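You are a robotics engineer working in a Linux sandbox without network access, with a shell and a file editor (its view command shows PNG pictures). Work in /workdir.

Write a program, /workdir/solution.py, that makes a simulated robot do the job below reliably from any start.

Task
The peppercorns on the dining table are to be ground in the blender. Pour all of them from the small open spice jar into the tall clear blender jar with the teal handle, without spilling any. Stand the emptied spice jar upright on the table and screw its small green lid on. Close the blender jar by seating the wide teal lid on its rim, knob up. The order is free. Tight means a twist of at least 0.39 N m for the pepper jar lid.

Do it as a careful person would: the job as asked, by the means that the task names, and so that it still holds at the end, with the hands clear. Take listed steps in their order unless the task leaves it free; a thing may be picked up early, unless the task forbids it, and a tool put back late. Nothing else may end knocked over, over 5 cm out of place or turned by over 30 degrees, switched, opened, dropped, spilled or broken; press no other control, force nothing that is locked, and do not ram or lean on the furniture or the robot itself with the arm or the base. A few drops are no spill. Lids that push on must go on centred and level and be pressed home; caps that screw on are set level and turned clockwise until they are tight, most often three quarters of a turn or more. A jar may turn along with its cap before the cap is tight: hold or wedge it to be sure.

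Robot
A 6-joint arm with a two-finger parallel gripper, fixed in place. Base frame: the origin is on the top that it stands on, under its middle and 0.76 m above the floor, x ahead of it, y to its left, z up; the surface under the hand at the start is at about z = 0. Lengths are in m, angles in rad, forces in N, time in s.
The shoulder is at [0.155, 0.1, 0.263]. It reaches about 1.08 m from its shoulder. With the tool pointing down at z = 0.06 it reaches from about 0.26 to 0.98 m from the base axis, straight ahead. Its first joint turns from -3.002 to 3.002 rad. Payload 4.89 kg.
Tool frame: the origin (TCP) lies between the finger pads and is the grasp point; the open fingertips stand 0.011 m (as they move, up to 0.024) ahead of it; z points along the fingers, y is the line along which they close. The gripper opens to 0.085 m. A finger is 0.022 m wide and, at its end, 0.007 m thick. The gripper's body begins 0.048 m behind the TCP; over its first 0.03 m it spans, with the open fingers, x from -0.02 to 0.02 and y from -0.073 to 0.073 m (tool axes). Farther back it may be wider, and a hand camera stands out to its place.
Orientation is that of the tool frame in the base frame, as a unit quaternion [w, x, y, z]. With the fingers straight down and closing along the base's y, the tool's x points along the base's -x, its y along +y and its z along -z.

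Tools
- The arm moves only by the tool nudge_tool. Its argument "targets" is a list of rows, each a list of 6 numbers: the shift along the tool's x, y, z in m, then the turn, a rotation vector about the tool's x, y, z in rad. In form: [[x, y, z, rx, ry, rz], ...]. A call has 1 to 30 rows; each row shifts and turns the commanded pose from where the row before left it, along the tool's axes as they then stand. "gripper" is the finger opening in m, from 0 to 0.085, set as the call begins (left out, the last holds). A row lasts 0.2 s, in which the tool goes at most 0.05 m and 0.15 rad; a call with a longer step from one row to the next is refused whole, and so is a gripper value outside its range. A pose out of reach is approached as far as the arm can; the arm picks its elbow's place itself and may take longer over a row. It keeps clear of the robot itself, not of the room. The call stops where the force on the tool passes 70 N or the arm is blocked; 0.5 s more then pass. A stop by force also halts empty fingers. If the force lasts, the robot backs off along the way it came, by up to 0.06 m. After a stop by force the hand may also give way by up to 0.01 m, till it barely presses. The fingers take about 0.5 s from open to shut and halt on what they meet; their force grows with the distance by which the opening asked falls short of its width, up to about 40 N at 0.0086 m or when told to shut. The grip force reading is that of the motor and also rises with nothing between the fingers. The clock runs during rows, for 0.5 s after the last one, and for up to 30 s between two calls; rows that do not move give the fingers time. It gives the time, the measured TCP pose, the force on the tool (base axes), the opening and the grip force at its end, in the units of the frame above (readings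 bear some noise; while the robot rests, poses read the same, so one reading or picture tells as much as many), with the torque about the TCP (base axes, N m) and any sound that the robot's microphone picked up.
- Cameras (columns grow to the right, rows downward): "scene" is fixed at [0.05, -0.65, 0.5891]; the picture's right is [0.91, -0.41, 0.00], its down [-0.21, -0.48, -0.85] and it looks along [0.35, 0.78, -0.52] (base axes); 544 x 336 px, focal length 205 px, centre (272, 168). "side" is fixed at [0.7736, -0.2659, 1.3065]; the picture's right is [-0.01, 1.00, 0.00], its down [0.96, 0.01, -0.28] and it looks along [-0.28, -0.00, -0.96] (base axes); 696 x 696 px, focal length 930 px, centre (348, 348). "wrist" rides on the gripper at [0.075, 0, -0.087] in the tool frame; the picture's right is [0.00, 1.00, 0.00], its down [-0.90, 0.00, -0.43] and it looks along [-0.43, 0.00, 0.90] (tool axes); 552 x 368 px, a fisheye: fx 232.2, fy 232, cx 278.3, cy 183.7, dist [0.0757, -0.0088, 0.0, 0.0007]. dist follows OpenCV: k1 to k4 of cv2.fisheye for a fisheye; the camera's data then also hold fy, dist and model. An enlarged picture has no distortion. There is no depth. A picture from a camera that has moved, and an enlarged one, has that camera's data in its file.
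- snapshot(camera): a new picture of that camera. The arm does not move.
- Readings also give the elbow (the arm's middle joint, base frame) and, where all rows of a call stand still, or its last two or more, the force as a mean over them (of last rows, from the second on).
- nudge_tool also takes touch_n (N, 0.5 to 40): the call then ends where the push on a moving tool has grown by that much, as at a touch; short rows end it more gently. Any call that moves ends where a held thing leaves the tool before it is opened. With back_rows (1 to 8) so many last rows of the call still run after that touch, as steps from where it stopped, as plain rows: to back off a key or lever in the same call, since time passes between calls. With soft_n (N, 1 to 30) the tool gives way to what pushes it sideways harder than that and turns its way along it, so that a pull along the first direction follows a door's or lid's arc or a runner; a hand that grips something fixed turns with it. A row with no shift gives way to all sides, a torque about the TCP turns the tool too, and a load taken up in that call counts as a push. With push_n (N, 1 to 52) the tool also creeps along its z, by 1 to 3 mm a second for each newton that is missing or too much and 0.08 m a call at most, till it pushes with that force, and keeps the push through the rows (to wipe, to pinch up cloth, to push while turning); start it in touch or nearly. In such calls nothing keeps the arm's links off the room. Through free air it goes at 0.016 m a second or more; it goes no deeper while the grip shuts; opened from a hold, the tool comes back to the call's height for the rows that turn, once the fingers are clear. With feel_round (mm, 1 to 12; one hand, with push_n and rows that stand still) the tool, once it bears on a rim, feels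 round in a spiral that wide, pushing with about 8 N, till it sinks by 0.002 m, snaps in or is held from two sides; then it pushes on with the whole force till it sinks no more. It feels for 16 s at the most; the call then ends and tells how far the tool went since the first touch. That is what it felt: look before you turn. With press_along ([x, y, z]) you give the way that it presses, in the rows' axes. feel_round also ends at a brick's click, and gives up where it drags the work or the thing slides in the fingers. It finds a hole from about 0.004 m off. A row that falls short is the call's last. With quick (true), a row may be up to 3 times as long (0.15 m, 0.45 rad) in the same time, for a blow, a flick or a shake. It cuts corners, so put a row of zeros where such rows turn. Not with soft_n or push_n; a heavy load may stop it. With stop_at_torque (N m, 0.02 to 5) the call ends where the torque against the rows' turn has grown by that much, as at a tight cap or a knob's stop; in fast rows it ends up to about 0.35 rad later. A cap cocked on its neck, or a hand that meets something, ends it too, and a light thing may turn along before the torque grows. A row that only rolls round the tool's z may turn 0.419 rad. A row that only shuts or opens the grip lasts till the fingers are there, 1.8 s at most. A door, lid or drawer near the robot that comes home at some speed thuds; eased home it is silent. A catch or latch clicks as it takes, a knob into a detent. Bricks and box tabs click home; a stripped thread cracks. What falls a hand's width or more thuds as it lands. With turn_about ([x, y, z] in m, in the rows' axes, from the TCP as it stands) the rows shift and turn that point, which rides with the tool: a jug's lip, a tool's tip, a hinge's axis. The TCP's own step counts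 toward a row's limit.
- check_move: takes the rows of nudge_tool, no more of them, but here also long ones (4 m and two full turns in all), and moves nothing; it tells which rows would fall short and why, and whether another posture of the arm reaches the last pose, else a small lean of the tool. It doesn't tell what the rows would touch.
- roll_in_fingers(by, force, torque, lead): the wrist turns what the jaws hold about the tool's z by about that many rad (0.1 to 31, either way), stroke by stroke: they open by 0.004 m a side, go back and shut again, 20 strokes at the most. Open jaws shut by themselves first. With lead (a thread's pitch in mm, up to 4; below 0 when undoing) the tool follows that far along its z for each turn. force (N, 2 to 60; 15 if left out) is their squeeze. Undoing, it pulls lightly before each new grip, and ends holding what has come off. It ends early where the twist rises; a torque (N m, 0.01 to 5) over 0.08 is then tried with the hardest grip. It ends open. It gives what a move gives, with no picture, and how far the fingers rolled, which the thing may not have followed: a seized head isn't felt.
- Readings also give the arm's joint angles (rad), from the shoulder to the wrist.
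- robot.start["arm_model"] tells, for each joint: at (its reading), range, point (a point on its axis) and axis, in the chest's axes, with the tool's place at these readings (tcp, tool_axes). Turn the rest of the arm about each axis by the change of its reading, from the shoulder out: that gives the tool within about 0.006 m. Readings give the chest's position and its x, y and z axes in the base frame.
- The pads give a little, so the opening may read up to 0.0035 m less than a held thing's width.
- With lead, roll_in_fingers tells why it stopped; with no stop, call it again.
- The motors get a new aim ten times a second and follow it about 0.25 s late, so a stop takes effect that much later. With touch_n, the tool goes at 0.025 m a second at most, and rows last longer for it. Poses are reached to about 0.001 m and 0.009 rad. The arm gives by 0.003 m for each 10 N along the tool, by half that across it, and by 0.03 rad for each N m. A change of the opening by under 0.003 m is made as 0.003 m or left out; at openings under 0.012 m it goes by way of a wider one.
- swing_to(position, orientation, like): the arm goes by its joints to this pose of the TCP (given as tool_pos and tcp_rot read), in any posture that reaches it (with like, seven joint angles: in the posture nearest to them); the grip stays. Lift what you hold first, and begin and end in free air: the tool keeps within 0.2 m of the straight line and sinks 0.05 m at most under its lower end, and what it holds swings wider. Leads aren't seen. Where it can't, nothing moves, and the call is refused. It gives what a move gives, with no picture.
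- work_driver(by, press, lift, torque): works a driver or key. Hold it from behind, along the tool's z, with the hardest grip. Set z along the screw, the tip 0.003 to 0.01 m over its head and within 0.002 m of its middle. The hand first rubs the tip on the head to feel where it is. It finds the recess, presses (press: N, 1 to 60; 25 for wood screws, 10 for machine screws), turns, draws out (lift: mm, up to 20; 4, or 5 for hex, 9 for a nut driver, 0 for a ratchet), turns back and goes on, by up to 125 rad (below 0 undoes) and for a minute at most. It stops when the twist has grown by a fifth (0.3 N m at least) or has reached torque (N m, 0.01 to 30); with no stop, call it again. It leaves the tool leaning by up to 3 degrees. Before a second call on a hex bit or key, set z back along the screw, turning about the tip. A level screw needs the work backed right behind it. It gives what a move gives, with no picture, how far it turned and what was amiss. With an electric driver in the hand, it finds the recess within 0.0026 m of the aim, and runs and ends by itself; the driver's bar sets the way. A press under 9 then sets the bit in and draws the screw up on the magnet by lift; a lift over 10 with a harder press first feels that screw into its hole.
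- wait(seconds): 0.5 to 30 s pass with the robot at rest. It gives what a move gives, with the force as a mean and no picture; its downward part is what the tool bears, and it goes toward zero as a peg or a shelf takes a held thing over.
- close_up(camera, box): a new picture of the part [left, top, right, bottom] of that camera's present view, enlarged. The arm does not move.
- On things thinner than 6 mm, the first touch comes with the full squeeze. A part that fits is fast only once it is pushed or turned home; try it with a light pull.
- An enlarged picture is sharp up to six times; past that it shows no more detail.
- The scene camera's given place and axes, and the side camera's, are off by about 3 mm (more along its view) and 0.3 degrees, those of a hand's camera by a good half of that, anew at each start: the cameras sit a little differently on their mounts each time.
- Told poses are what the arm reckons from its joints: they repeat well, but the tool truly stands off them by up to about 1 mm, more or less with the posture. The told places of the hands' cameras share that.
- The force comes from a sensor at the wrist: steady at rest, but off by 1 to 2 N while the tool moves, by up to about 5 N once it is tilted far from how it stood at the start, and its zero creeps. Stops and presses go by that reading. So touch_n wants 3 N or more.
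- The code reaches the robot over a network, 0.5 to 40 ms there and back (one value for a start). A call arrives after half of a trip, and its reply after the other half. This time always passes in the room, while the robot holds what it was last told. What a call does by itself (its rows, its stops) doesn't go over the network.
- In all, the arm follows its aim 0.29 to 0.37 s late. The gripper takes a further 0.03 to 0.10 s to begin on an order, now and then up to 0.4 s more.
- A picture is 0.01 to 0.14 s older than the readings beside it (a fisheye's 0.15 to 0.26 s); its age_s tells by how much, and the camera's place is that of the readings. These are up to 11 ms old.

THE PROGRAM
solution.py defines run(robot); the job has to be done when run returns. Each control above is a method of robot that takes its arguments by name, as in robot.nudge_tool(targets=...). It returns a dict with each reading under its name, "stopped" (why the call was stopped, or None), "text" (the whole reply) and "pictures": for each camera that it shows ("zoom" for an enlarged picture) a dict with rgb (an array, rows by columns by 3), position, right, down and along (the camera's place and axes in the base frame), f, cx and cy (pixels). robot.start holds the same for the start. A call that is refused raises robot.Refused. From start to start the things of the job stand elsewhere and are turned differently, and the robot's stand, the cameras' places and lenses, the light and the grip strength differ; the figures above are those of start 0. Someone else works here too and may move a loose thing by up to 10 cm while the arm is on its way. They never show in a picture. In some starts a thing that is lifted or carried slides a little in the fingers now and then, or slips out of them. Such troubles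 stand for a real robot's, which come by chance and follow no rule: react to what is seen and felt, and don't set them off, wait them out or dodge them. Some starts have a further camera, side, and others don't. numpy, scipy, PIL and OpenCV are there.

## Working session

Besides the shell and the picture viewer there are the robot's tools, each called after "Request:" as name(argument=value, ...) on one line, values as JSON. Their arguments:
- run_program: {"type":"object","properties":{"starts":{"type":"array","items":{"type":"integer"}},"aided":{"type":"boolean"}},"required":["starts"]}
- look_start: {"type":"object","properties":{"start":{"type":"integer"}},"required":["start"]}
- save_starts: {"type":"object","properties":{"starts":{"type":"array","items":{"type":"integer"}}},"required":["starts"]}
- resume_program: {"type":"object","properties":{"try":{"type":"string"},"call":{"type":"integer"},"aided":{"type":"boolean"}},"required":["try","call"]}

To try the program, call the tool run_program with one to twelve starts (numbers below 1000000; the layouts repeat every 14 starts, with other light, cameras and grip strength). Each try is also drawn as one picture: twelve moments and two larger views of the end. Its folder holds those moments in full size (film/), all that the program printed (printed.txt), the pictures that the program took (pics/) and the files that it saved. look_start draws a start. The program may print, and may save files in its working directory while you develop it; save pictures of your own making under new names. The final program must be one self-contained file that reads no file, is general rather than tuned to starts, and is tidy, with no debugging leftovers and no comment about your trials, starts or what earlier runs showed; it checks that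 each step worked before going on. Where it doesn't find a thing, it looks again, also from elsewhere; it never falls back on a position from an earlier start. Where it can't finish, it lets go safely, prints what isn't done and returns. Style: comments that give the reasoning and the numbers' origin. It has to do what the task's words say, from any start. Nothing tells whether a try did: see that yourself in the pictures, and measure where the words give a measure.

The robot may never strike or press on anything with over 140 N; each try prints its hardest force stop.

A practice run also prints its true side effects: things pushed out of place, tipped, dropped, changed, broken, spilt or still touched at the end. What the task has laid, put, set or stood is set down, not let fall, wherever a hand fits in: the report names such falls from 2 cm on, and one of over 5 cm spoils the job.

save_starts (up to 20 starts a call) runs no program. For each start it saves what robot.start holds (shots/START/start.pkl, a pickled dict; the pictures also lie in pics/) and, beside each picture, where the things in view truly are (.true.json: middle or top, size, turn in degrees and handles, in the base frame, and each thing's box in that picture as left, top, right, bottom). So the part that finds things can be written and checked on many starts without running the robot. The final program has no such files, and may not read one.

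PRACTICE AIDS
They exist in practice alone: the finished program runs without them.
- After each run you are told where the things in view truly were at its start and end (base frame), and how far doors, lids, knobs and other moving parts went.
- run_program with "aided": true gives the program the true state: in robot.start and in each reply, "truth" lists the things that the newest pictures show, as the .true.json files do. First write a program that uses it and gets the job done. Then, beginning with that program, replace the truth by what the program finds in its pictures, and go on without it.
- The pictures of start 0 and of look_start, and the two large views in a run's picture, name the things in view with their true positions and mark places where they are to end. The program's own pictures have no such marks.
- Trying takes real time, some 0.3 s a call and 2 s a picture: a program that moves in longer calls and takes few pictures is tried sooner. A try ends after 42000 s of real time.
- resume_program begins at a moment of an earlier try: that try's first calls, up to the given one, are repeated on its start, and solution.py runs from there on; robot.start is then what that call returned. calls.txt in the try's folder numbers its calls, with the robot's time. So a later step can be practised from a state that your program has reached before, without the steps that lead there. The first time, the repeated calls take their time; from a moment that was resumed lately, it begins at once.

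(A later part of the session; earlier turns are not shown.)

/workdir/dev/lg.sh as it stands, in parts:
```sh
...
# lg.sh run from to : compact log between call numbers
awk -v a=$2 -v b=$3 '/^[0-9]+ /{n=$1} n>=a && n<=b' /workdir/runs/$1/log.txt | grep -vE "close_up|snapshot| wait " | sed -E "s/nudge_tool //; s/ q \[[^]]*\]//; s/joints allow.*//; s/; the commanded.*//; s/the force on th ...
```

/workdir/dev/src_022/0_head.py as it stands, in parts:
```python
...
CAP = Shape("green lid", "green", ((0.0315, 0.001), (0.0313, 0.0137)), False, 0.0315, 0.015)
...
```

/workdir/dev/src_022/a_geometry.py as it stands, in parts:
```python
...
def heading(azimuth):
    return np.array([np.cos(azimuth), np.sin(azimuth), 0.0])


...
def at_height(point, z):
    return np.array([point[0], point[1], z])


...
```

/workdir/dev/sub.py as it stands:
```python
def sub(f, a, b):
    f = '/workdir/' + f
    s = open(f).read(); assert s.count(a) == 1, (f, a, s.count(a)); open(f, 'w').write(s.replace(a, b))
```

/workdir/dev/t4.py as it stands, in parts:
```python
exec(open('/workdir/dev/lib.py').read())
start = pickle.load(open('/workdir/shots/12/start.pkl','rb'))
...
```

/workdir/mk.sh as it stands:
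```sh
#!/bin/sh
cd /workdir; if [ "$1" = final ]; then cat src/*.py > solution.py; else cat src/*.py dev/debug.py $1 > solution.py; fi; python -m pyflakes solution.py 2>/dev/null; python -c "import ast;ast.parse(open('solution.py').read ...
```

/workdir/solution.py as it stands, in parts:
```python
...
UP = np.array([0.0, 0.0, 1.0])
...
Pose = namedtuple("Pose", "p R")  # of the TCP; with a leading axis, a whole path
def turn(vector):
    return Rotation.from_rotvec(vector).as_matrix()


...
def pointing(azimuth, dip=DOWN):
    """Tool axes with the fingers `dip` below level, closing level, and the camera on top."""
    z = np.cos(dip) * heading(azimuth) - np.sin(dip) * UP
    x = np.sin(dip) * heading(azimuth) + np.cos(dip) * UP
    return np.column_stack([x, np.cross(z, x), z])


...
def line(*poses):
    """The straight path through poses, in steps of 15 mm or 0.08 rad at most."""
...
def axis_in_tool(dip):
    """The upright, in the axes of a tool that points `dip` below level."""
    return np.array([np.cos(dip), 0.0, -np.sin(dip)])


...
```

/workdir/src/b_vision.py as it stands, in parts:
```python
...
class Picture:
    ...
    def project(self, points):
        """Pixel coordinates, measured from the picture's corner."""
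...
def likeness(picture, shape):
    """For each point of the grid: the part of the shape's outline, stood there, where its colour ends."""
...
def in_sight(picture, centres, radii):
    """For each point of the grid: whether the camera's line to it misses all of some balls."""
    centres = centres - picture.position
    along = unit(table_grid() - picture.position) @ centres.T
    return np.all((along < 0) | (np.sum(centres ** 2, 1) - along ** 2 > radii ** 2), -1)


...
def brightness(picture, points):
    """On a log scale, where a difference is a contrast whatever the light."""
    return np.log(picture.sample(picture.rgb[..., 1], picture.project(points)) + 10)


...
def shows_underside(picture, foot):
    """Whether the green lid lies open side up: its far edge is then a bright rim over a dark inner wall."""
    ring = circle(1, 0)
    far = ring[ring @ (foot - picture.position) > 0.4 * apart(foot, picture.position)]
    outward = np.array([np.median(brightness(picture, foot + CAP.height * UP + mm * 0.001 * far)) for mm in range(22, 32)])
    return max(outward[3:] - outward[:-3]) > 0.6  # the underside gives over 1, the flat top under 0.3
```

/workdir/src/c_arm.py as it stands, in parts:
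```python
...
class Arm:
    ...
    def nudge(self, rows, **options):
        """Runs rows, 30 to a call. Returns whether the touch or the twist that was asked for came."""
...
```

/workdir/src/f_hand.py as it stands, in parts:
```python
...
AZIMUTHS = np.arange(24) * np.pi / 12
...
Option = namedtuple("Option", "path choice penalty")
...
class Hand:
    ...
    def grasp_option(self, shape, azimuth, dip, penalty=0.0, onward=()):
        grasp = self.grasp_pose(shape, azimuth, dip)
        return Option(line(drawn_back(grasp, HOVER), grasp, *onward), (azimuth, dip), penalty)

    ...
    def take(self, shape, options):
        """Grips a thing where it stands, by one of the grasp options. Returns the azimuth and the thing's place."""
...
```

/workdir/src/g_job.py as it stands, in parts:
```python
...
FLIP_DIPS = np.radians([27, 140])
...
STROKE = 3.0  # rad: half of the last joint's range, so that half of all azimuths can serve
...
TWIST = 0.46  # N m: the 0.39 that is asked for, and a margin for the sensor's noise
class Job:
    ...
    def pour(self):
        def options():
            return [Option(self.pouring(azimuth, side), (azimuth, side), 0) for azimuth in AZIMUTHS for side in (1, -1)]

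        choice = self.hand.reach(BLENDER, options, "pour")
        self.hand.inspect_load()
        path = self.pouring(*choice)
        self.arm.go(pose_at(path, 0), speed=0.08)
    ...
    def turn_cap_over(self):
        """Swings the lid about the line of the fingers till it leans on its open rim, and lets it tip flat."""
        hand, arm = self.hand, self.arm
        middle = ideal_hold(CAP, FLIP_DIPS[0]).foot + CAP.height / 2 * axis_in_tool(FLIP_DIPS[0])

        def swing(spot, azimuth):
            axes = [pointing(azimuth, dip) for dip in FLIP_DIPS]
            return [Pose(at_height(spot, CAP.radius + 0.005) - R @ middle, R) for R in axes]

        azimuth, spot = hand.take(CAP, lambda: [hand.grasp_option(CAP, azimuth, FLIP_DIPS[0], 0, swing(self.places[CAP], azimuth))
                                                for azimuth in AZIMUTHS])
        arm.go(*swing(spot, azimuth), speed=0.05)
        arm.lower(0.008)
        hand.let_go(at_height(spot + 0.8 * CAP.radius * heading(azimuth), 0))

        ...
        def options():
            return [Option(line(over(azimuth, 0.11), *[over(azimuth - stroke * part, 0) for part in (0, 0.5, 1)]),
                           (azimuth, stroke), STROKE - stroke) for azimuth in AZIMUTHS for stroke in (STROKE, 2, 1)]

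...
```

```bash
cd /workdir && cat > /tmp/e.py <<'EOF'
import sys; sys.path.insert(0,'/workdir/dev')
from sub import sub
sub('src/g_job.py','at_height(spot + 0.8 * CAP.radius * heading(azimuth), 0)','at_height(spot + CAP.radius * heading(azimuth), 0)')
sub('src/b_vision.py','the flat top under 0.3','the flat top about 0.1')
EOF
python /tmp/e.py; cat dev/slides.py; python dev/slides.py runs/014* runs/018* runs/022* 2>&1 | cut -c1-220
```

```text
import sys,re,numpy as np
for d in sys.argv[1:]:
    out=[]; t=0; cur=None; w=0
    for l in open(d+'/log.txt'):
        m=re.match(r'(\d+) t=([\d.]+) (\w+) (\{.*?\}) p \[(.*?)\].* w ([\d.]+)',l)
        if m:
            t=float(m.group(2)); w=float(m.group(6)); z=float(m.group(5).split(',')[2])
            if "'gripper': 0.0," in l and w>0.02: cur=[{True:'LID'}.get(w<0.045,'JAR' if w>0.065 else 'CAP')]; t0=t; out.append(cur)
            elif "'gripper'" in l and cur: cur.append('end%.0fs'%(t-t0)); cur=None
            elif 'left the tool' in l and cur: cur.append('OUT@%.0fs z%.2f'%(t-t0,z)); cur=None
        m=re.match(r'\s+FIT (.*) guess \[(.*?)\] -> \[(.*?)\] tilt ([\d.]+)',l)
        if m and cur and {'LID':'teal lid','JAR':'spice jar','CAP':'green lid'}[cur[0]]==m.group(1):
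            g,p=(np.array(m.group(i).split(),float) for i in (2,3))
            if g[2]>0.01: cur.append('%.0fs:%+.0f'%(t-t0,(p-g)[2]*1000))
    print(d[5:], ' | '.join(' '.join(c) for c in out))
014_start14 JAR 2s:-2 OUT@4s z0.27 | JAR 2s:-2 8s:-2 33s:-2 end39s | CAP 2s:-1 5s:-1 end23s | LID 2s:-4 11s:-6 end20s
014_start15 JAR 2s:+2 8s:+2 33s:+2 end38s | CAP 2s:+2 6s:+3 end24s | LID 2s:+3 6s:+2 end15s
014_start17 JAR 2s:-2 8s:-1 33s:-1 end39s | CAP 2s:-1 6s:-1 end22s | LID 2s:-7 6s:-3 end16s
014_start18 JAR 2s:+0 8s:-1 33s:-1 end39s | CAP 2s:+0 6s:+1 12s:+1 end28s | LID 3s:-1 6s:+0 end16s
014_start24 JAR 2s:-2 8s:-3 32s:-1 end38s | CAP 2s:-1 6s:+0 12s:-2 end31s | LID 3s:-3 10s:-3 end20s
014_start26 JAR 2s:+0 8s:+0 31s:-0 end37s | CAP 2s:-2 5s:-1 end20s
018_start28 JAR 2s:-1 8s:-2 33s:+2 end39s | CAP 2s:-3 5s:-2 12s:-3 end27s | LID 3s:-3 7s:-3 end18s
018_start29 JAR 2s:-2 8s:-1 33s:-2 end38s | CAP 2s:-1 6s:-1 12s:+1 19s:-1 end34s | LID 3s:-2 6s:-1 end15s
018_start30 JAR 2s:+3 8s:+2 33s:+2 end38s | CAP 2s:+3 OUT@4s z0.14 | CAP 2s:+3 5s:+4 end22s | LID 2s:+3 6s:+3 end15s
018_start31 JAR 2s:+1 8s:+1 33s:+1 end39s | CAP 2s:+0 5s:+2 end21s | LID 2s:+1 6s:+1 end16s
018_start32 JAR 2s:-2 8s:-2 34s:-2 end40s | CAP 2s:-4 6s:-3 end22s | LID 3s:-4 6s:-3 end16s
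018_start33 JAR 2s:+0 8s:+2 33s:-0 end39s | CAP 2s:-1 5s:+0 end21s | LID 2s:-0 6s:-1 end14s
018_start34 JAR 2s:+2 7s:+2 31s:+2 end36s | CAP 2s:+1 5s:+2 end23s | LID 2s:+1 5s:+1 end15s
018_start35 JAR 2s:-3 8s:-3 32s:-2 end38s | CAP 2s:-1 8s:-1 end24s | LID 2s:-2 5s:-2 end14s
018_start36 JAR 2s:+2 7s:+2 31s:+2 end36s | CAP 2s:+1 5s:+2 end21s | LID 3s:+0 6s:+0 end16s
018_start37 JAR 2s:+3 8s:+2 32s:+5 end38s | CAP 2s:+3 5s:+3 end21s | LID 2s:+2 OUT@4s z0.24 | LID 2s:+1 OUT@4s z0.20 | LID 2s:+2 OUT@4s z0.20 | LID 2s:+1 5s:+1 end15s
018_start38 JAR 2s:+0 8s:+1 32s:+8 end38s | CAP 2s:-2 5s:-1 end24s | LID 2s:-0 OUT@5s z0.25 | LID 2s:-1 OUT@8s z0.25 | LID 2s:-2 5s:-3 end14s
018_start39 JAR 2s:+1 8s:+2 32s:+1 end38s | CAP 2s:-1 8s:-1 end24s | LID 2s:-2 6s:-2 end15s
022_start28 JAR 2s:-1 7s:-1 32s:+1 end38s | CAP 2s:-3 5s:-2 end21s | LID 3s:-3 9s:-3 end17s
022_start38 JAR 2s:+0 7s:-0 31s:+4 end36s | CAP 2s:-2 5s:-1 end23s | LID 2s:-1 8s:-0 end15s
022_start40 JAR 2s:-2 7s:-1 31s:-2 end37s | CAP 2s:-3 5s:-2 end22s | LID 3s:-4 7s:-17 end15s
022_start41 JAR 2s:+0 8s:+1 32s:-0 end37s | CAP 2s:-2 5s:-0 end21s | LID 2s:-1 7s:-2 end15s
022_start42 JAR 2s:-2 7s:-2 30s:-1 end36s | CAP 2s:-3 5s:-3 end22s | LID 3s:-4 8s:-2 end16s
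022_start43 JAR 2s:-2 8s:-1 31s:-1 end37s | CAP 2s:-2 6s:-1 12s:-1 end28s | LID 2s:-2 6s:-3 end14s
022_start44 JAR 2s:+1 8s:+1 32s:+1 end37s | CAP 2s:+2 5s:+3 end20s | LID 2s:+2 7s:+2 end15s
022_start45 JAR 2s:+1 8s:+0 32s:+3 end39s | CAP 2s:+1 5s:+8 end21s | LID 2s:+1 7s:+1 end14s
022_start46 JAR 2s:-2 8s:-1 32s:-1 end38s | CAP 2s:-2 8s:-1 end23s | LID 2s:-2 8s:-2 end15s
022_start47 JAR 2s:-0 8s:+1 31s:+0 end37s | CAP 2s:-1 5s:+0 12s:+0 end26s | LID 2s:-0 7s:-0 end14s
022_start48 JAR 2s:+0 7s:+0 30s:+1 end36s | CAP 2s:+2 5s:+3 end21s | LID 2s:+1 7s:+2 end15s
022_start49 JAR 2s:-3 8s:-2 32s:-2 end37s | CAP 2s:-3 8s:-1 end27s | LID 2s:-3 7s:-2 end14s
```

```bash
cd /workdir && for r in 014_start14 018_start30 018_start37 018_start38; do echo == $r; grep -B4 -A1 "left the tool" runs/$r/log.txt | cut -c1-330 | sed 's/ joints allow.*//' | grep -v "^NOTE chose\|close_up" ; cat runs/$r/printed.txt | head -8 | cut -c1-200; done
```

```text
== 014_start14
19 t=15.8 nudge_tool {'n': 2} p [0.3979, -0.3613, 0.0879] F [-1.6, -0.9, -0.6] T [0.09, -0.18, -0.05] w 0.0672 q [-0.79  0.79  0.    1.57  1.47  2.23 -0.46] 
20 t=16.8 wait {'seconds': 0.5} p [0.398, -0.3613, 0.0878] F [-1.4, -0.8, -0.6] T [0.08, -0.17, -0.04] w 0.0672 q [-0.79  0.79  0.    1.57  1.47  2.23 -0.46] 
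   FIT spice jar guess [ 0.3954 -0.3613  0.0302] -> [ 0.3954 -0.363   0.0283] tilt 0.6 share 1.00
22 t=19.1 nudge_tool {'n': 18} p [0.398, -0.3613, 0.2708] F [-2.0, -0.6, 0.2] T [0.06, -0.22, -0.01] w 0.0 q [-0.79  0.54  0.    1.44  1.1   2.23 -0.46] stopped in row 7: the held thing left the tool; the commanded pose is now the measured one heard: thud
NOTE TROUBLE the arm stopped: stopped in row 7: the held thing left the tool; the commanded pose is now the measured one
23 t=20.9 nudge_tool {'gripper': 0.085, 'n': 3} p [0.3981, -0.3613, 0.2707] F [-2.0, -1.0, 0.3] T [0.1, -0.24, -0.05] w 0.0853 q [-0.79  0.55  0.    1.44  1.1   2.23 -0.46] 
--
111 t=140.4 nudge_tool {'touch_n': 4, 'n': 26} p [0.4019, -0.3728, 0.0576] F [0.3, -0.1, 0.5] T [0.03, 0.02, 0.01] w 0.0853 q [-1.09  0.48  0.    2.15  2.62  1.57 -0.04] stopped in row 22: the force on the tool changed by as much as was asked; the commanded pose now lies on the row's line, as far along as the tool got joints all
112 t=142.6 nudge_tool {'push_n': 52, 'n': 8} p [0.403, -0.3739, 0.0546] F [-3.7, 9.3, 51.9] T [0.0, -0.3, 0.04] w 0.088 q [-1.1   0.48  0.    2.16  2.66  1.56 -0.05] 
113 t=143.4 nudge_tool {'n': 1} p [0.4031, -0.374, 0.0545] F [-3.0, 9.0, 56.6] T [0.04, -0.33, 0.06] w 0.088 q [-1.1   0.48  0.    2.16  2.66  1.56 -0.05] 
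114 t=151.4 nudge_tool {'stop_at_torque': 0.47, 'n': 30} p [0.4034, -0.3781, 0.0529] F [-0.7, 0.3, 49.2] T [0.01, 0.08, 0.39] w 0.088 q [-1.1   0.49  0.    2.15  2.66  1.58  2.94] 
115 t=152.7 nudge_tool {'n': 8} p [0.4017, -0.3733, 0.0856] F [0.0, 0.1, -0.3] T [-0.01, 0.0, -0.01] w 0.0853 q [-1.1   0.41  0.    2.14  2.55  1.57  2.95] stopped in row 4: the held thing left the tool; the commanded pose is now the measured one
NOTE TROUBLE the arm stopped: stopped in row 4: the held thing left the tool; the commanded pose is now the measured one
116 t=153.9 nudge_tool {'gripper': 0.085, 'n': 3} p [0.4018, -0.3734, 0.0855] F [-0.1, -0.1, -0.4] T [0.02, -0.01, -0.02] w 0.0853 q [-1.1   0.41  0.    2.14  2.55  1.57  2.95] 
Mishap: the arm stopped: stopped in row 7: the held thing left the tool; the commanded pose is now the measured one.
Mishap: the arm stopped: stopped in row 4: the held thing left the tool; the commanded pose is now the measured one.
== 018_start30
61 t=74.8 nudge_tool {'n': 2} p [0.5156, -0.4739, 0.0491] F [0.1, 0.4, -0.3] T [-0.08, 0.02, 0.02] w 0.0624 q [-1.01  0.72  0.    1.68  2.4   1.57 -0.49] 
62 t=75.8 wait {'seconds': 0.5} p [0.5157, -0.474, 0.0491] F [0.0, 0.4, -0.6] T [-0.07, 0.01, 0.02] w 0.0624 q [-1.01  0.72  0.    1.68  2.4   1.57 -0.49] 
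   FIT green lid guess [ 0.5156 -0.4739  0.0296] -> [ 0.5164 -0.4745  0.0326] tilt 1.2 share 0.91
64 t=77.3 nudge_tool {'n': 7} p [0.5107, -0.4571, 0.1385] F [0.3, 0.3, 0.1] T [-0.05, 0.08, 0.03] w 0.0 q [-1.    0.55  0.    1.69  2.24  1.57 -0.48] stopped in row 5: the held thing left the tool; the commanded pose is now the measured one
NOTE TROUBLE the arm stopped: stopped in row 5: the held thing left the tool; the commanded pose is now the measured one
65 t=79.2 nudge_tool {'gripper': 0.085, 'n': 3} p [0.5107, -0.4569, 0.1385] F [0.7, 0.3, -0.5] T [-0.06, 0.13, 0.02] w 0.0851 q [-1.    0.55  0.    1.69  2.23  1.57 -0.48] 
--
116 t=147.2 nudge_tool {'n': 2} p [0.4314, -0.3472, 0.0543] F [-7.2, 8.7, 56.3] T [-0.39, -0.16, 0.01] w 0.0883 q [-1.02  0.49  0.    2.16  2.67  1.58 -0.23] 
117 t=148.2 nudge_tool {'n': 2} p [0.4315, -0.3474, 0.0542] F [-5.1, 7.9, 58.5] T [-0.38, -0.1, 0.02] w 0.0883 q [-1.02  0.49  0.    2.16  2.66  1.58 -0.23] 
118 t=149.3 nudge_tool {'n': 2} p [0.4316, -0.3475, 0.054] F [-5.9, 9.0, 64.5] T [-0.38, -0.1, 0.03] w 0.0883 q [-1.02  0.49  0.    2.16  2.67  1.58 -0.23] 
119 t=154.0 nudge_tool {'stop_at_torque': 0.46, 'n': 30} p [0.4324, -0.3483, 0.0538] F [-0.8, -0.3, 5.4] T [0.14, -0.03, 0.02] w 0.0867 q [-1.02  0.49  0.    2.14  2.62  1.58  1.64] stopped in row 20: the torque grew by the amount asked; the commanded pose is now the measured one
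120 t=155.0 nudge_tool {'n': 4} p [0.4317, -0.3474, 0.084] F [0.0, 0.8, -0.4] T [-0.12, 0.01, -0.01] w 0.0851 q [-1.02  0.42  0.    2.13  2.55  1.57  1.64] stopped in row 3: the held thing left the tool; the commanded pose is now the measured one
NOTE TROUBLE the arm stopped: stopped in row 3: the held thing left the tool; the commanded pose is now the measured one
121 t=156.9 nudge_tool {'n': 6} p [0.4316, -0.3477, 0.1652] F [0.1, 0.2, -0.8] T [-0.03, 0.01, 0.03] w 0.0851 q [-1.02  0.25  0.    2.07  2.32  1.57  1.64] 
Mishap: the arm stopped: stopped in row 5: the held thing left the tool; the commanded pose is now the measured one.
== 018_start37
105 t=141.8 nudge_tool {'n': 2} p [0.2308, -0.299, 0.0717] F [0.1, 0.1, -1.1] T [-0.02, 0.01, 0.0] w 0.036 q [-1.45  0.19  0.    2.59  2.78  1.57  1.7 ] 
106 t=142.8 wait {'seconds': 0.5} p [0.2309, -0.299, 0.0716] F [-0.3, 0.2, -1.2] T [-0.03, -0.05, 0.01] w 0.036 q [-1.45  0.19  0.    2.59  2.78  1.57  1.7 ] 
   FIT teal lid guess [ 0.2308 -0.2989  0.0298] -> [ 0.2309 -0.2988  0.0316] tilt 0.4 share 0.83
108 t=144.9 nudge_tool {'n': 14} p [0.2349, -0.2997, 0.2448] F [-0.8, -0.1, -0.5] T [0.03, -0.12, 0.01] w 0.0 q [-1.44 -0.3   0.    2.36  2.05  1.57  1.7 ] stopped in row 7: the held thing left the tool; the commanded pose is now the measured one heard: thud
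NOTE TROUBLE the arm stopped: stopped in row 7: the held thing left the tool; the commanded pose is now the measured one
109 t=146.7 nudge_tool {'gripper': 0.085, 'n': 3} p [0.235, -0.2996, 0.2448] F [-0.7, 0.4, 0.0] T [-0.06, -0.11, 0.01] w 0.0851 q [-1.44 -0.3   0.    2.36  2.05  1.57  1.7 ] 
--
130 t=168.7 nudge_tool {'n': 2} p [0.2303, -0.2975, 0.0718] F [-0.5, 0.2, -1.0] T [-0.03, -0.07, 0.0] w 0.036 q [-1.46  0.18  0.    2.6   2.78  1.57 -0.15] 
131 t=169.7 wait {'seconds': 0.5} p [0.2303, -0.2976, 0.0717] F [-0.9, 0.1, -0.9] T [0.0, -0.14, 0.0] w 0.036 q [-1.46  0.18  0.    2.6   2.78  1.57 -0.15] 
   FIT teal lid guess [ 0.2304 -0.2975  0.0299] -> [ 0.2301 -0.2979  0.031 ] tilt 0.4 share 0.84
133 t=171.6 nudge_tool {'n': 8} p [0.3119, -0.2981, 0.2009] F [-0.4, 0.3, -0.3] T [-0.04, -0.08, 0.0] w 0.0 q [-1.22 -0.1   0.    2.33  2.23  1.57 -0.1 ] stopped in row 6: the held thing left the tool; the commanded pose is now the measured one heard: thud
NOTE TROUBLE the arm stopped: stopped in row 6: the held thing left the tool; the commanded pose is now the measured one
134 t=173.4 nudge_tool {'gripper': 0.085, 'n': 3} p [0.312, -0.298, 0.2007] F [-0.6, 0.1, -0.1] T [-0.03, -0.1, 0.0] w 0.0851 q [-1.22 -0.09  0.    2.33  2.23  1.57 -0.1 ] 
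--
155 t=193.8 nudge_tool {'n': 2} p [0.2885, -0.3008, 0.0708] F [-0.1, 0.6, -1.1] T [-0.1, -0.02, 0.0] w 0.0356 q [-1.28  0.25  0.    2.51  2.76  1.57  0.04] 
156 t=194.8 wait {'seconds': 0.5} p [0.2886, -0.3009, 0.0707] F [-0.3, 0.7, -0.7] T [-0.1, -0.05, 0.0] w 0.0356 q [-1.28  0.25  0.    2.51  2.76  1.57  0.04] 
   FIT teal lid guess [ 0.2886 -0.3011  0.0289] -> [ 0.2883 -0.3007  0.0311] tilt 0.1 share 0.84
158 t=196.6 nudge_tool {'n': 7} p [0.2966, -0.269, 0.1988] F [-0.5, 0.5, 0.1] T [-0.05, -0.09, 0.01] w 0.0 q [-1.23 -0.19  0.    2.42  2.24  1.57  0.08] stopped in row 6: the held thing left the tool; the commanded pose is now the measured one heard: thud
NOTE TROUBLE the arm stopped: stopped in row 6: the held thing left the tool; the commanded pose is now the measured one
159 t=198.2 nudge_tool {'gripper': 0.085, 'n': 3} p [0.2966, -0.2688, 0.1988] F [-0.1, 0.1, -0.1] T [-0.02, -0.03, 0.0] w 0.0851 q [-1.23 -0.19  0.    2.42  2.24  1.57  0.08] 
Mishap: the arm stopped: stopped in row 7: the held thing left the tool; the commanded pose is now the measured one.
Mishap: the arm stopped: stopped in row 6: the held thing left the tool; the commanded pose is now the measured one.
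Mishap: the arm stopped: stopped in row 6: the held thing left the tool; the commanded pose is now the measured one.
== 018_start38
106 t=148.6 nudge_tool {'n': 4} p [0.1927, -0.2966, 0.0722] F [-1.8, 1.0, -1.6] T [-0.11, -0.02, 0.11] w 0.0357 q [-1.08  0.44  0.    2.34  2.29  2.28 -0.89] 
107 t=149.7 wait {'seconds': 0.5} p [0.1926, -0.2966, 0.0721] F [-1.9, 1.0, -1.8] T [-0.11, -0.01, 0.1] w 0.0357 q [-1.08  0.44  0.    2.34  2.29  2.28 -0.9 ] 
   FIT teal lid guess [ 0.1838 -0.2966  0.0297] -> [ 0.1827 -0.2955  0.0294] tilt 1.4 share 0.59
109 t=151.9 nudge_tool {'n': 26} p [0.2004, -0.286, 0.2518] F [-1.7, 0.8, -1.2] T [-0.09, 0.01, 0.07] w 0.0 q [-1.04 -0.01  0.    2.2   1.7   2.28 -0.89] stopped in row 7: the held thing left the tool; the commanded pose is now the measured one heard: thud
NOTE TROUBLE the arm stopped: stopped in row 7: the held thing left the tool; the commanded pose is now the measured one
110 t=153.7 nudge_tool {'gripper': 0.085, 'n': 3} p [0.2005, -0.2859, 0.2516] F [-1.7, 0.9, -1.4] T [-0.09, 0.03, 0.1] w 0.0853 q [-1.04 -0.01  0.    2.2   1.7   2.29 -0.89] 
--
131 t=174.8 nudge_tool {'n': 2} p [0.1916, -0.297, 0.0733] F [-1.4, 0.4, -1.4] T [-0.04, -0.06, 0.04] w 0.0357 q [-1.17  0.34  0.    2.44  2.51  2.13 -1.09] 
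132 t=175.8 wait {'seconds': 0.5} p [0.1916, -0.2971, 0.0731] F [-1.7, 0.3, -1.4] T [-0.03, -0.09, 0.03] w 0.0357 q [-1.17  0.34  0.    2.44  2.51  2.13 -1.09] 
   FIT teal lid guess [ 0.1846 -0.2973  0.0291] -> [ 0.1852 -0.2959  0.0283] tilt 0.8 share 0.57
134 t=182.0 nudge_tool {'n': 24} p [0.5613, 0.0933, 0.2545] F [-2.2, 1.5, -0.4] T [-0.22, -0.19, 0.23] w 0.0 q [ 0.17  0.3   0.    1.77  1.79  2.11 -1.06] stopped in row 24: the held thing left the tool; the commanded pose is now the measured one heard: thud
NOTE TROUBLE the arm stopped: stopped in row 24: the held thing left the tool; the commanded pose is now the measured one
135 t=183.8 nudge_tool {'gripper': 0.085, 'n': 3} p [0.5612, 0.0932, 0.2545] F [-2.3, 1.4, -0.5] T [-0.23, -0.21, 0.25] w 0.0853 q [ 0.17  0.3   0.    1.77  1.79  2.11 -1.06] 
Mishap: the arm stopped: stopped in row 7: the held thing left the tool; the commanded pose is now the measured one.
Mishap: the arm stopped: stopped in row 24: the held thing left the tool; the commanded pose is now the measured one.
```

```bash
cd /workdir; ./mk.sh final; awk 'length>120{print FILENAME":"FNR": "length": "$0}' src/*.py; python -m pyflakes solution.py; python - <<'EOF'
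import ast,re,collections
s=open('/workdir/solution.py').read(); t=ast.parse(s)
names=[n.name for n in ast.walk(t) if isinstance(n,(ast.FunctionDef,ast.ClassDef))]+[x.id for n in t.body if isinstance(n,ast.Assign) for tg in n.targets for x in ast.walk(tg) if isinstance(x,ast.Name)]
print([n for n in set(names) if len(re.findall(r'\b'+n+r'\b',s))<2])
EOF
```

```text
1241 solution.py
src/b_vision.py:99: 123:     score = sum(ndimage.maximum_filter(likeness(picture, shape) ** 2, 3) * in_sight(picture, *arm) for picture in pictures)
src/b_vision.py:146: 125:             J = np.column_stack([np.sum((picture.project(points + 1e-4 * m) - pixels) * normals, 1) / 1e-4 for m in motions])
src/b_vision.py:195: 123:     outward = np.array([np.median(brightness(picture, foot + CAP.height * UP + mm * 0.001 * far)) for mm in range(22, 32)])
src/c_arm.py:101: 121:         half = np.ptp(pixels, axis=0).max() / 2 + margin * lens.focal[0] / np.linalg.norm(points.mean(0) - lens.position)
src/f_hand.py:111: 124:             return [Option(line(Pose(over - aside * heading(azimuth), pointing(azimuth))), None, 0) for azimuth in AZIMUTHS]
src/g_job.py:45: 122:         R = np.array([pointing(azimuth, held.dip * max(1 - roll / 2.6, 0)) @ turn([0, 0, side * roll]) for roll in rolls])
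src/g_job.py:146: 130:         azimuth, spot = hand.take(CAP, lambda: [hand.grasp_option(CAP, azimuth, FLIP_DIPS[0], 0, swing(self.places[CAP], azimuth))
src/g_job.py:186: 130:         arm.nudge([[0, 0, 0, *(-STROKE / 30 * axis_in_tool(dip))]] * 30, push_n=18, stop_at_torque=0.15, turn_about=foot.tolist())
src/g_job.py:230: 124:                 tight = arm.nudge([[0, 0, 0, 0, 0, 0.1]] * round(stroke / 0.1), stop_at_torque=TWIST + unloaded - arm.twist)
['run']
python3.13: No module named pyflakes
```

```bash
cd /workdir && cat > /tmp/e.py <<'EOF'
import sys; sys.path.insert(0,'/workdir/dev')
from sub import sub
sub('src/b_vision.py','''    score = sum(ndimage.maximum_filter(likeness(picture, shape) ** 2, 3) * in_sight(picture, *arm) for picture in pictures)
''','''    score = sum(ndimage.maximum_filter(likeness(picture, shape) ** 2, 3) * in_sight(picture, *arm)
                for picture in pictures)
''')
sub('src/b_vision.py','''            J = np.column_stack([np.sum((picture.project(points + 1e-4 * m) - pixels) * normals, 1) / 1e-4 for m in motions])
''','''            J = np.column_stack([np.sum((picture.project(points + 1e-4 * motion) - pixels) * normals, 1) / 1e-4
                                 for motion in motions])
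''')
sub('src/b_vision.py','''    outward = np.array([np.median(brightness(picture, foot + CAP.height * UP + mm * 0.001 * far)) for mm in range(22, 32)])
''','''    radii = np.linspace(0.022, 0.031, 10)
    outward = np.array([np.median(brightness(picture, foot + CAP.height * UP + radius * far)) for radius in radii])
''')
sub('src/c_arm.py','''        half = np.ptp(pixels, axis=0).max() / 2 + margin * lens.focal[0] / np.linalg.norm(points.mean(0) - lens.position)
''','''        distance = np.linalg.norm(points.mean(0) - lens.position)
        half = np.ptp(pixels, axis=0).max() / 2 + margin * lens.focal[0] / distance
''')
sub('src/f_hand.py','''            return [Option(line(Pose(over - aside * heading(azimuth), pointing(azimuth))), None, 0) for azimuth in AZIMUTHS]
''','''            return [Option(line(Pose(over - aside * heading(azimuth), pointing(azimuth))), None, 0)
                    for azimuth in AZIMUTHS]
''')
sub('src/g_job.py','''        R = np.array([pointing(azimuth, held.dip * max(1 - roll / 2.6, 0)) @ turn([0, 0, side * roll]) for roll in rolls])
''','''        dips = held.dip * np.maximum(1 - rolls / 2.6, 0)
        R = np.array([pointing(azimuth, dip) @ turn([0, 0, side * roll]) for dip, roll in zip(dips, rolls)])
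''')
sub('src/g_job.py','''        azimuth, spot = hand.take(CAP, lambda: [hand.grasp_option(CAP, azimuth, FLIP_DIPS[0], 0, swing(self.places[CAP], azimuth))
                                                for azimuth in AZIMUTHS])
''','''        def options():
            return [hand.grasp_option(CAP, azimuth, FLIP_DIPS[0], onward=swing(self.places[CAP], azimuth))
                    for azimuth in AZIMUTHS]

        azimuth, spot = hand.take(CAP, options)
''')
sub('src/g_job.py','''        arm.nudge([[0, 0, 0, *(-STROKE / 30 * axis_in_tool(dip))]] * 30, push_n=18, stop_at_torque=0.15, turn_about=foot.tolist())
''','''        clockwise = [0, 0, 0, *(-STROKE / 30 * axis_in_tool(dip))]
        arm.nudge([clockwise] * 30, push_n=18, stop_at_torque=0.15, turn_about=foot.tolist())
''')
sub('src/g_job.py','''                tight = arm.nudge([[0, 0, 0, 0, 0, 0.1]] * round(stroke / 0.1), stop_at_torque=TWIST + unloaded - arm.twist)
''','''                wanting = TWIST - (arm.twist - unloaded)  # the push alone already reads as some twist
                tight = arm.nudge([[0, 0, 0, 0, 0, 0.1]] * round(stroke / 0.1), stop_at_torque=wanting)
''')
EOF
python /tmp/e.py; ./mk.sh final; awk 'length>120{print FILENAME":"FNR": "length}' src/*.py
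cat > dev/lint.py <<'EOF'
import ast,builtins,symtable,re
s=open('/workdir/solution.py').read(); top=symtable.symtable(s,'s','exec')
g={x.get_name() for x in top.get_symbols() if x.is_assigned() or x.is_imported() or x.is_namespace()}
used=set()
def free_in(t): 
    return {x.get_name() for c in t.get_children() for x in c.get_symbols() if x.is_free()}|{n for c in t.get_children() for n in free_in(c)}
def walk(t):
    for x in t.get_symbols():
        n=x.get_name()
        if x.is_global() and x.is_referenced():
            used.add(n)
            if n not in g and not hasattr(builtins,n): print('undefined',n,t.get_name())
        if str(t.get_type()).endswith('function') or 'FUNCTION' in str(t.get_type()):
            if x.is_local() and not x.is_referenced() and n not in free_in(t) and n not in('_','self','.0'): print('unused',n,t.get_name())
    for c in t.get_children(): walk(c)
walk(top); print('unused globals',g-used)
attrs={n.attr for n in ast.walk(ast.parse(s)) if isinstance(n,ast.Attribute) and isinstance(n.ctx,ast.Load)}
print('unused attrs',{n.attr for n in ast.walk(ast.parse(s)) if isinstance(n,ast.Attribute) and isinstance(n.ctx,ast.Store)}-attrs)
print('unused methods',{f.name for c in ast.parse(s).body if isinstance(c,ast.ClassDef) for f in c.body if isinstance(f,ast.FunctionDef)}-attrs)
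EOF
python dev/lint.py; ./mk.sh
```

```text
1252 solution.py
unused plan round_about
unused far shows_underside
unused shoulder arm_balls
unused upper_end arm_balls
unused elbow arm_balls
unused fore_end arm_balls
unused others locate
unused near is_disturbed
unused but is_disturbed
unused top survey
unused over options
unused azimuth pouring
unused side pouring
unused rank pick_up_lid
unused spot swing
unused azimuth swing
unused held cap_ways
unused rim cap_ways
unused held lid_ways
unused foot lid_ways
unused globals {'run'}
unused attrs set()
unused methods {'__init__'}
1316 solution.py
```

Request:
run_program(starts=[50,51,52,53,54,55,56,57,58,59,60,61])

```text
start 50: the program ran to its end; ended at 176 s after 148 calls; force stops 0; side effects: none; picture: runs/027_start50/film.png
truly, at the start (base frame, m): pepper jar middle [0.398, -0.435, 0.049], turned 148.0 degrees; blender jar middle [0.366, -0.173, 0.095], turned -23.0 degrees; dining table top [0.339, -0.297, 0.0], turned 135.0 degrees; blender lid middle [0.221, -0.317, 0.022], turned -72.0 degrees; blender jar rim top [0.343, -0.163, 0.19], turned -23.0 degrees
truly, at the end (base frame, m): pepper jar middle [0.403, -0.439, 0.049], turned 141.0 degrees; blender jar middle [0.366, -0.173, 0.095], turned -22.0 degrees; dining table top [0.339, -0.297, 0.0], turned 135.0 degrees; blender lid middle [0.344, -0.164, 0.204], turned -42.0 degrees; blender jar rim top [0.343, -0.163, 0.19], turned -22.0 degrees; pepper jar lid middle [0.403, -0.439, 0.094], turned -134.0 degrees

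start 51: the program ran to its end; ended at 183 s after 178 calls; force stops 0; side effects: none; picture: runs/027_start51/film.png
truly, at the start (base frame, m): pepper jar middle [0.41, -0.371, 0.049], turned -12.0 degrees; blender jar middle [0.503, -0.1, 0.095], turned 33.0 degrees; dining table top [0.304, -0.332, 0.0], turned 135.0 degrees; blender lid middle [0.23, -0.301, 0.022], turned 142.0 degrees; blender jar rim top [0.482, -0.114, 0.19], turned 33.0 degrees
truly, at the end (base frame, m): pepper jar middle [0.412, -0.372, 0.049], turned -27.0 degrees; blender jar middle [0.503, -0.1, 0.095], turned 34.0 degrees; dining table top [0.304, -0.332, 0.0], turned 135.0 degrees; blender lid middle [0.483, -0.114, 0.204], turned -173.0 degrees; blender jar rim top [0.482, -0.114, 0.19], turned 34.0 degrees; pepper jar lid middle [0.412, -0.372, 0.094], turned -135.0 degrees

start 52: the program ran to its end; ended at 183 s after 168 calls; force stops 0; side effects: none; picture: runs/027_start52/film.png
truly, at the start (base frame, m): pepper jar middle [0.395, -0.37, 0.049], turned 76.0 degrees; blender jar middle [0.308, -0.077, 0.095], turned -69.0 degrees; dining table top [0.304, -0.332, 0.0], turned 135.0 degrees; blender lid middle [0.146, -0.298, 0.022], turned 148.0 degrees; blender jar rim top [0.299, -0.053, 0.19], turned -69.0 degrees
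truly, at the end (base frame, m): pepper jar middle [0.404, -0.379, 0.049], turned 18.0 degrees; blender jar middle [0.308, -0.076, 0.095], turned -69.0 degrees; dining table top [0.304, -0.332, 0.0], turned 135.0 degrees; blender lid middle [0.302, -0.048, 0.204], turned -151.0 degrees; blender jar rim top [0.299, -0.053, 0.19], turned -69.0 degrees; pepper jar lid middle [0.404, -0.379, 0.094], turned -165.0 degrees

start 53: the program ran to its end; ended at 522 s after 486 calls; force stops 0; side effects: none; picture: runs/027_start53/film.png
truly, at the start (base frame, m): pepper jar middle [0.472, -0.339, 0.049], turned 104.0 degrees; blender jar middle [0.446, -0.034, 0.095], turned -156.0 degrees; dining table top [0.339, -0.297, 0.0], turned 135.0 degrees; blender lid middle [0.216, -0.281, 0.022], turned -9.0 degrees; blender jar rim top [0.469, -0.023, 0.19], turned -156.0 degrees
truly, at the end (base frame, m): pepper jar middle [0.487, -0.347, 0.049], turned 60.0 degrees; blender jar middle [0.446, -0.034, 0.095], turned -156.0 degrees; dining table top [0.339, -0.297, 0.0], turned 135.0 degrees; blender lid middle [0.179, -0.191, 0.022], turned -9.0 degrees; blender jar rim top [0.469, -0.023, 0.19], turned -156.0 degrees; pepper jar lid middle [0.487, -0.347, 0.094], turned -166.0 degrees
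Mishap: the fingers do not get round the teal lid.
Mishap: the fingers do not get round the teal lid.
Mishap: the fingers do not get round the teal lid.
Mishap: the fingers do not get round the teal lid.
Mishap: the fingers do not get round the teal lid.
Mishap: the fingers do not get round the teal lid.
Mishap: the fingers do not get round the teal lid.
Mishap: the fingers do not get round the teal lid.
Not done: closing the blender jar.

start 54: the program ran to its end; ended at 222 s after 227 calls; force stops 0; side effects: none; picture: runs/027_start54/film.png
truly, at the start (base frame, m): pepper jar middle [0.373, -0.346, 0.049], turned -45.0 degrees; blender jar middle [0.256, -0.104, 0.095], turned -49.0 degrees; dining table top [0.304, -0.332, 0.0], turned 135.0 degrees; blender lid middle [0.173, -0.258, 0.022], turned 51.0 degrees; blender jar rim top [0.239, -0.085, 0.19], turned -49.0 degrees
truly, at the end (base frame, m): pepper jar middle [0.385, -0.354, 0.049], turned -94.0 degrees; blender jar middle [0.256, -0.104, 0.095], turned -49.0 degrees; dining table top [0.304, -0.332, 0.0], turned 135.0 degrees; blender lid middle [0.241, -0.088, 0.204], turned 96.0 degrees; blender jar rim top [0.239, -0.085, 0.19], turned -49.0 degrees; pepper jar lid middle [0.385, -0.354, 0.094], turned -156.0 degrees
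Mishap: there is no room to take the teal lid.

start 55: the program ran to its end; ended at 174 s after 141 calls; force stops 0; side effects: none; picture: runs/027_start55/film.png
truly, at the start (base frame, m): pepper jar middle [0.356, -0.374, 0.049], turned -57.0 degrees; blender jar middle [0.333, -0.049, 0.095], turned 164.0 degrees; dining table top [0.304, -0.332, 0.0], turned 135.0 degrees; blender lid middle [0.17, -0.288, 0.022], turned 65.0 degrees; blender jar rim top [0.357, -0.056, 0.19], turned 164.0 degrees
truly, at the end (base frame, m): pepper jar middle [0.364, -0.392, 0.049], turned -117.0 degrees; blender jar middle [0.333, -0.049, 0.095], turned 164.0 degrees; dining table top [0.304, -0.332, 0.0], turned 135.0 degrees; blender lid middle [0.359, -0.058, 0.204], turned 125.0 degrees; blender jar rim top [0.357, -0.056, 0.19], turned 164.0 degrees; pepper jar lid middle [0.364, -0.392, 0.094], turned 178.0 degrees

start 56: the program ran to its end; ended at 179 s after 137 calls; force stops 0; side effects: none; picture: runs/027_start56/film.png
truly, at the start (base frame, m): pepper jar middle [0.396, -0.359, 0.049], turned -67.0 degrees; blender jar middle [0.328, -0.024, 0.095], turned 8.0 degrees; dining table top [0.304, -0.332, 0.0], turned 135.0 degrees; blender lid middle [0.09, -0.288, 0.022], turned -129.0 degrees; blender jar rim top [0.303, -0.028, 0.19], turned 8.0 degrees
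truly, at the end (base frame, m): pepper jar middle [0.39, -0.361, 0.049], turned -67.0 degrees; blender jar middle [0.329, -0.024, 0.095], turned 8.0 degrees; dining table top [0.304, -0.332, 0.0], turned 135.0 degrees; blender lid middle [0.302, -0.025, 0.204], turned -69.0 degrees; blender jar rim top [0.303, -0.028, 0.19], turned 8.0 degrees; pepper jar lid middle [0.39, -0.361, 0.094], turned -137.0 degrees

start 57: the program ran to its end; ended at 172 s after 148 calls; force stops 0; side effects: none; picture: runs/027_start57/film.png
truly, at the start (base frame, m): pepper jar middle [0.409, -0.437, 0.049], turned 135.0 degrees; blender jar middle [0.408, -0.051, 0.095], turned -7.0 degrees; dining table top [0.304, -0.332, 0.0], turned 135.0 degrees; blender lid middle [0.279, -0.357, 0.022], turned -175.0 degrees; blender jar rim top [0.383, -0.047, 0.19], turned -7.0 degrees
truly, at the end (base frame, m): pepper jar middle [0.41, -0.44, 0.049], turned 125.0 degrees; blender jar middle [0.408, -0.051, 0.095], turned -7.0 degrees; dining table top [0.304, -0.332, 0.0], turned 135.0 degrees; blender lid middle [0.381, -0.047, 0.204], turned -130.0 degrees; blender jar rim top [0.383, -0.047, 0.19], turned -7.0 degrees; pepper jar lid middle [0.41, -0.44, 0.094], turned -131.0 degrees

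start 58: the program ran to its end; ended at 171 s after 143 calls; force stops 0; side effects: none; picture: runs/027_start58/film.png
truly, at the start (base frame, m): pepper jar middle [0.431, -0.342, 0.049], turned 171.0 degrees; blender jar middle [0.358, 0.029, 0.095], turned 64.0 degrees; dining table top [0.339, -0.297, 0.0], turned 135.0 degrees; blender lid middle [0.217, -0.285, 0.022], turned 68.0 degrees; blender jar rim top [0.347, 0.006, 0.19], turned 64.0 degrees
truly, at the end (base frame, m): pepper jar middle [0.437, -0.348, 0.049], turned 137.0 degrees; blender jar middle [0.358, 0.029, 0.095], turned 64.0 degrees; dining table top [0.339, -0.297, 0.0], turned 135.0 degrees; blender lid middle [0.35, 0.002, 0.204], turned 128.0 degrees; blender jar rim top [0.347, 0.006, 0.19], turned 64.0 degrees; pepper jar lid middle [0.437, -0.348, 0.094], turned -154.0 degrees

start 59: the program ran to its end; ended at 224 s after 187 calls; force stops 0; side effects: none; picture: runs/027_start59/film.png
truly, at the start (base frame, m): pepper jar middle [0.419, -0.433, 0.049], turned 176.0 degrees; blender jar middle [0.399, -0.076, 0.095], turned 91.0 degrees; dining table top [0.339, -0.297, 0.0], turned 135.0 degrees; blender lid middle [0.203, -0.309, 0.022], turned 36.0 degrees; blender jar rim top [0.4, -0.101, 0.19], turned 91.0 degrees
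truly, at the end (base frame, m): pepper jar middle [0.421, -0.438, 0.049], turned 163.0 degrees; blender jar middle [0.399, -0.076, 0.095], turned 91.0 degrees; dining table top [0.339, -0.297, 0.0], turned 135.0 degrees; blender lid middle [0.4, -0.101, 0.204], turned 81.0 degrees; blender jar rim top [0.4, -0.101, 0.19], turned 91.0 degrees; pepper jar lid middle [0.421, -0.438, 0.094], turned -152.0 degrees
Mishap: the green lid sticks between the knuckles.

start 60: the program ran to its end; ended at 171 s after 141 calls; force stops 0; side effects: none; picture: runs/027_start60/film.png
truly, at the start (base frame, m): pepper jar middle [0.426, -0.371, 0.049], turned -174.0 degrees; blender jar middle [0.418, -0.007, 0.095], turned -141.0 degrees; dining table top [0.339, -0.297, 0.0], turned 135.0 degrees; blender lid middle [0.219, -0.229, 0.022], turned 49.0 degrees; blender jar rim top [0.438, 0.009, 0.19], turned -141.0 degrees
truly, at the end (base frame, m): pepper jar middle [0.431, -0.376, 0.049], turned 157.0 degrees; blender jar middle [0.418, -0.007, 0.095], turned -141.0 degrees; dining table top [0.339, -0.297, 0.0], turned 135.0 degrees; blender lid middle [0.439, 0.01, 0.204], turned 109.0 degrees; blender jar rim top [0.438, 0.009, 0.19], turned -141.0 degrees; pepper jar lid middle [0.431, -0.376, 0.094], turned -150.0 degrees

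start 61: the program ran to its end; ended at 203 s after 177 calls; force stops 0; side effects: none; picture: runs/027_start61/film.png
truly, at the start (base frame, m): pepper jar middle [0.453, -0.375, 0.049], turned 88.0 degrees; blender jar middle [0.409, -0.004, 0.095], turned 160.0 degrees; dining table top [0.304, -0.332, 0.0], turned 135.0 degrees; blender lid middle [0.222, -0.274, 0.022], turned 137.0 degrees; blender jar rim top [0.433, -0.013, 0.19], turned 160.0 degrees
truly, at the end (base frame, m): pepper jar middle [0.456, -0.384, 0.049], turned 62.0 degrees; blender jar middle [0.409, -0.004, 0.095], turned 160.0 degrees; dining table top [0.304, -0.332, 0.0], turned 135.0 degrees; blender lid middle [0.433, -0.013, 0.204], turned -163.0 degrees; blender jar rim top [0.433, -0.013, 0.19], turned 160.0 degrees; pepper jar lid middle [0.456, -0.384, 0.094], turned -154.0 degrees
Mishap: the arm stopped: stopped in row 7: the held thing left the tool; the commanded pose is now the measured one.
```

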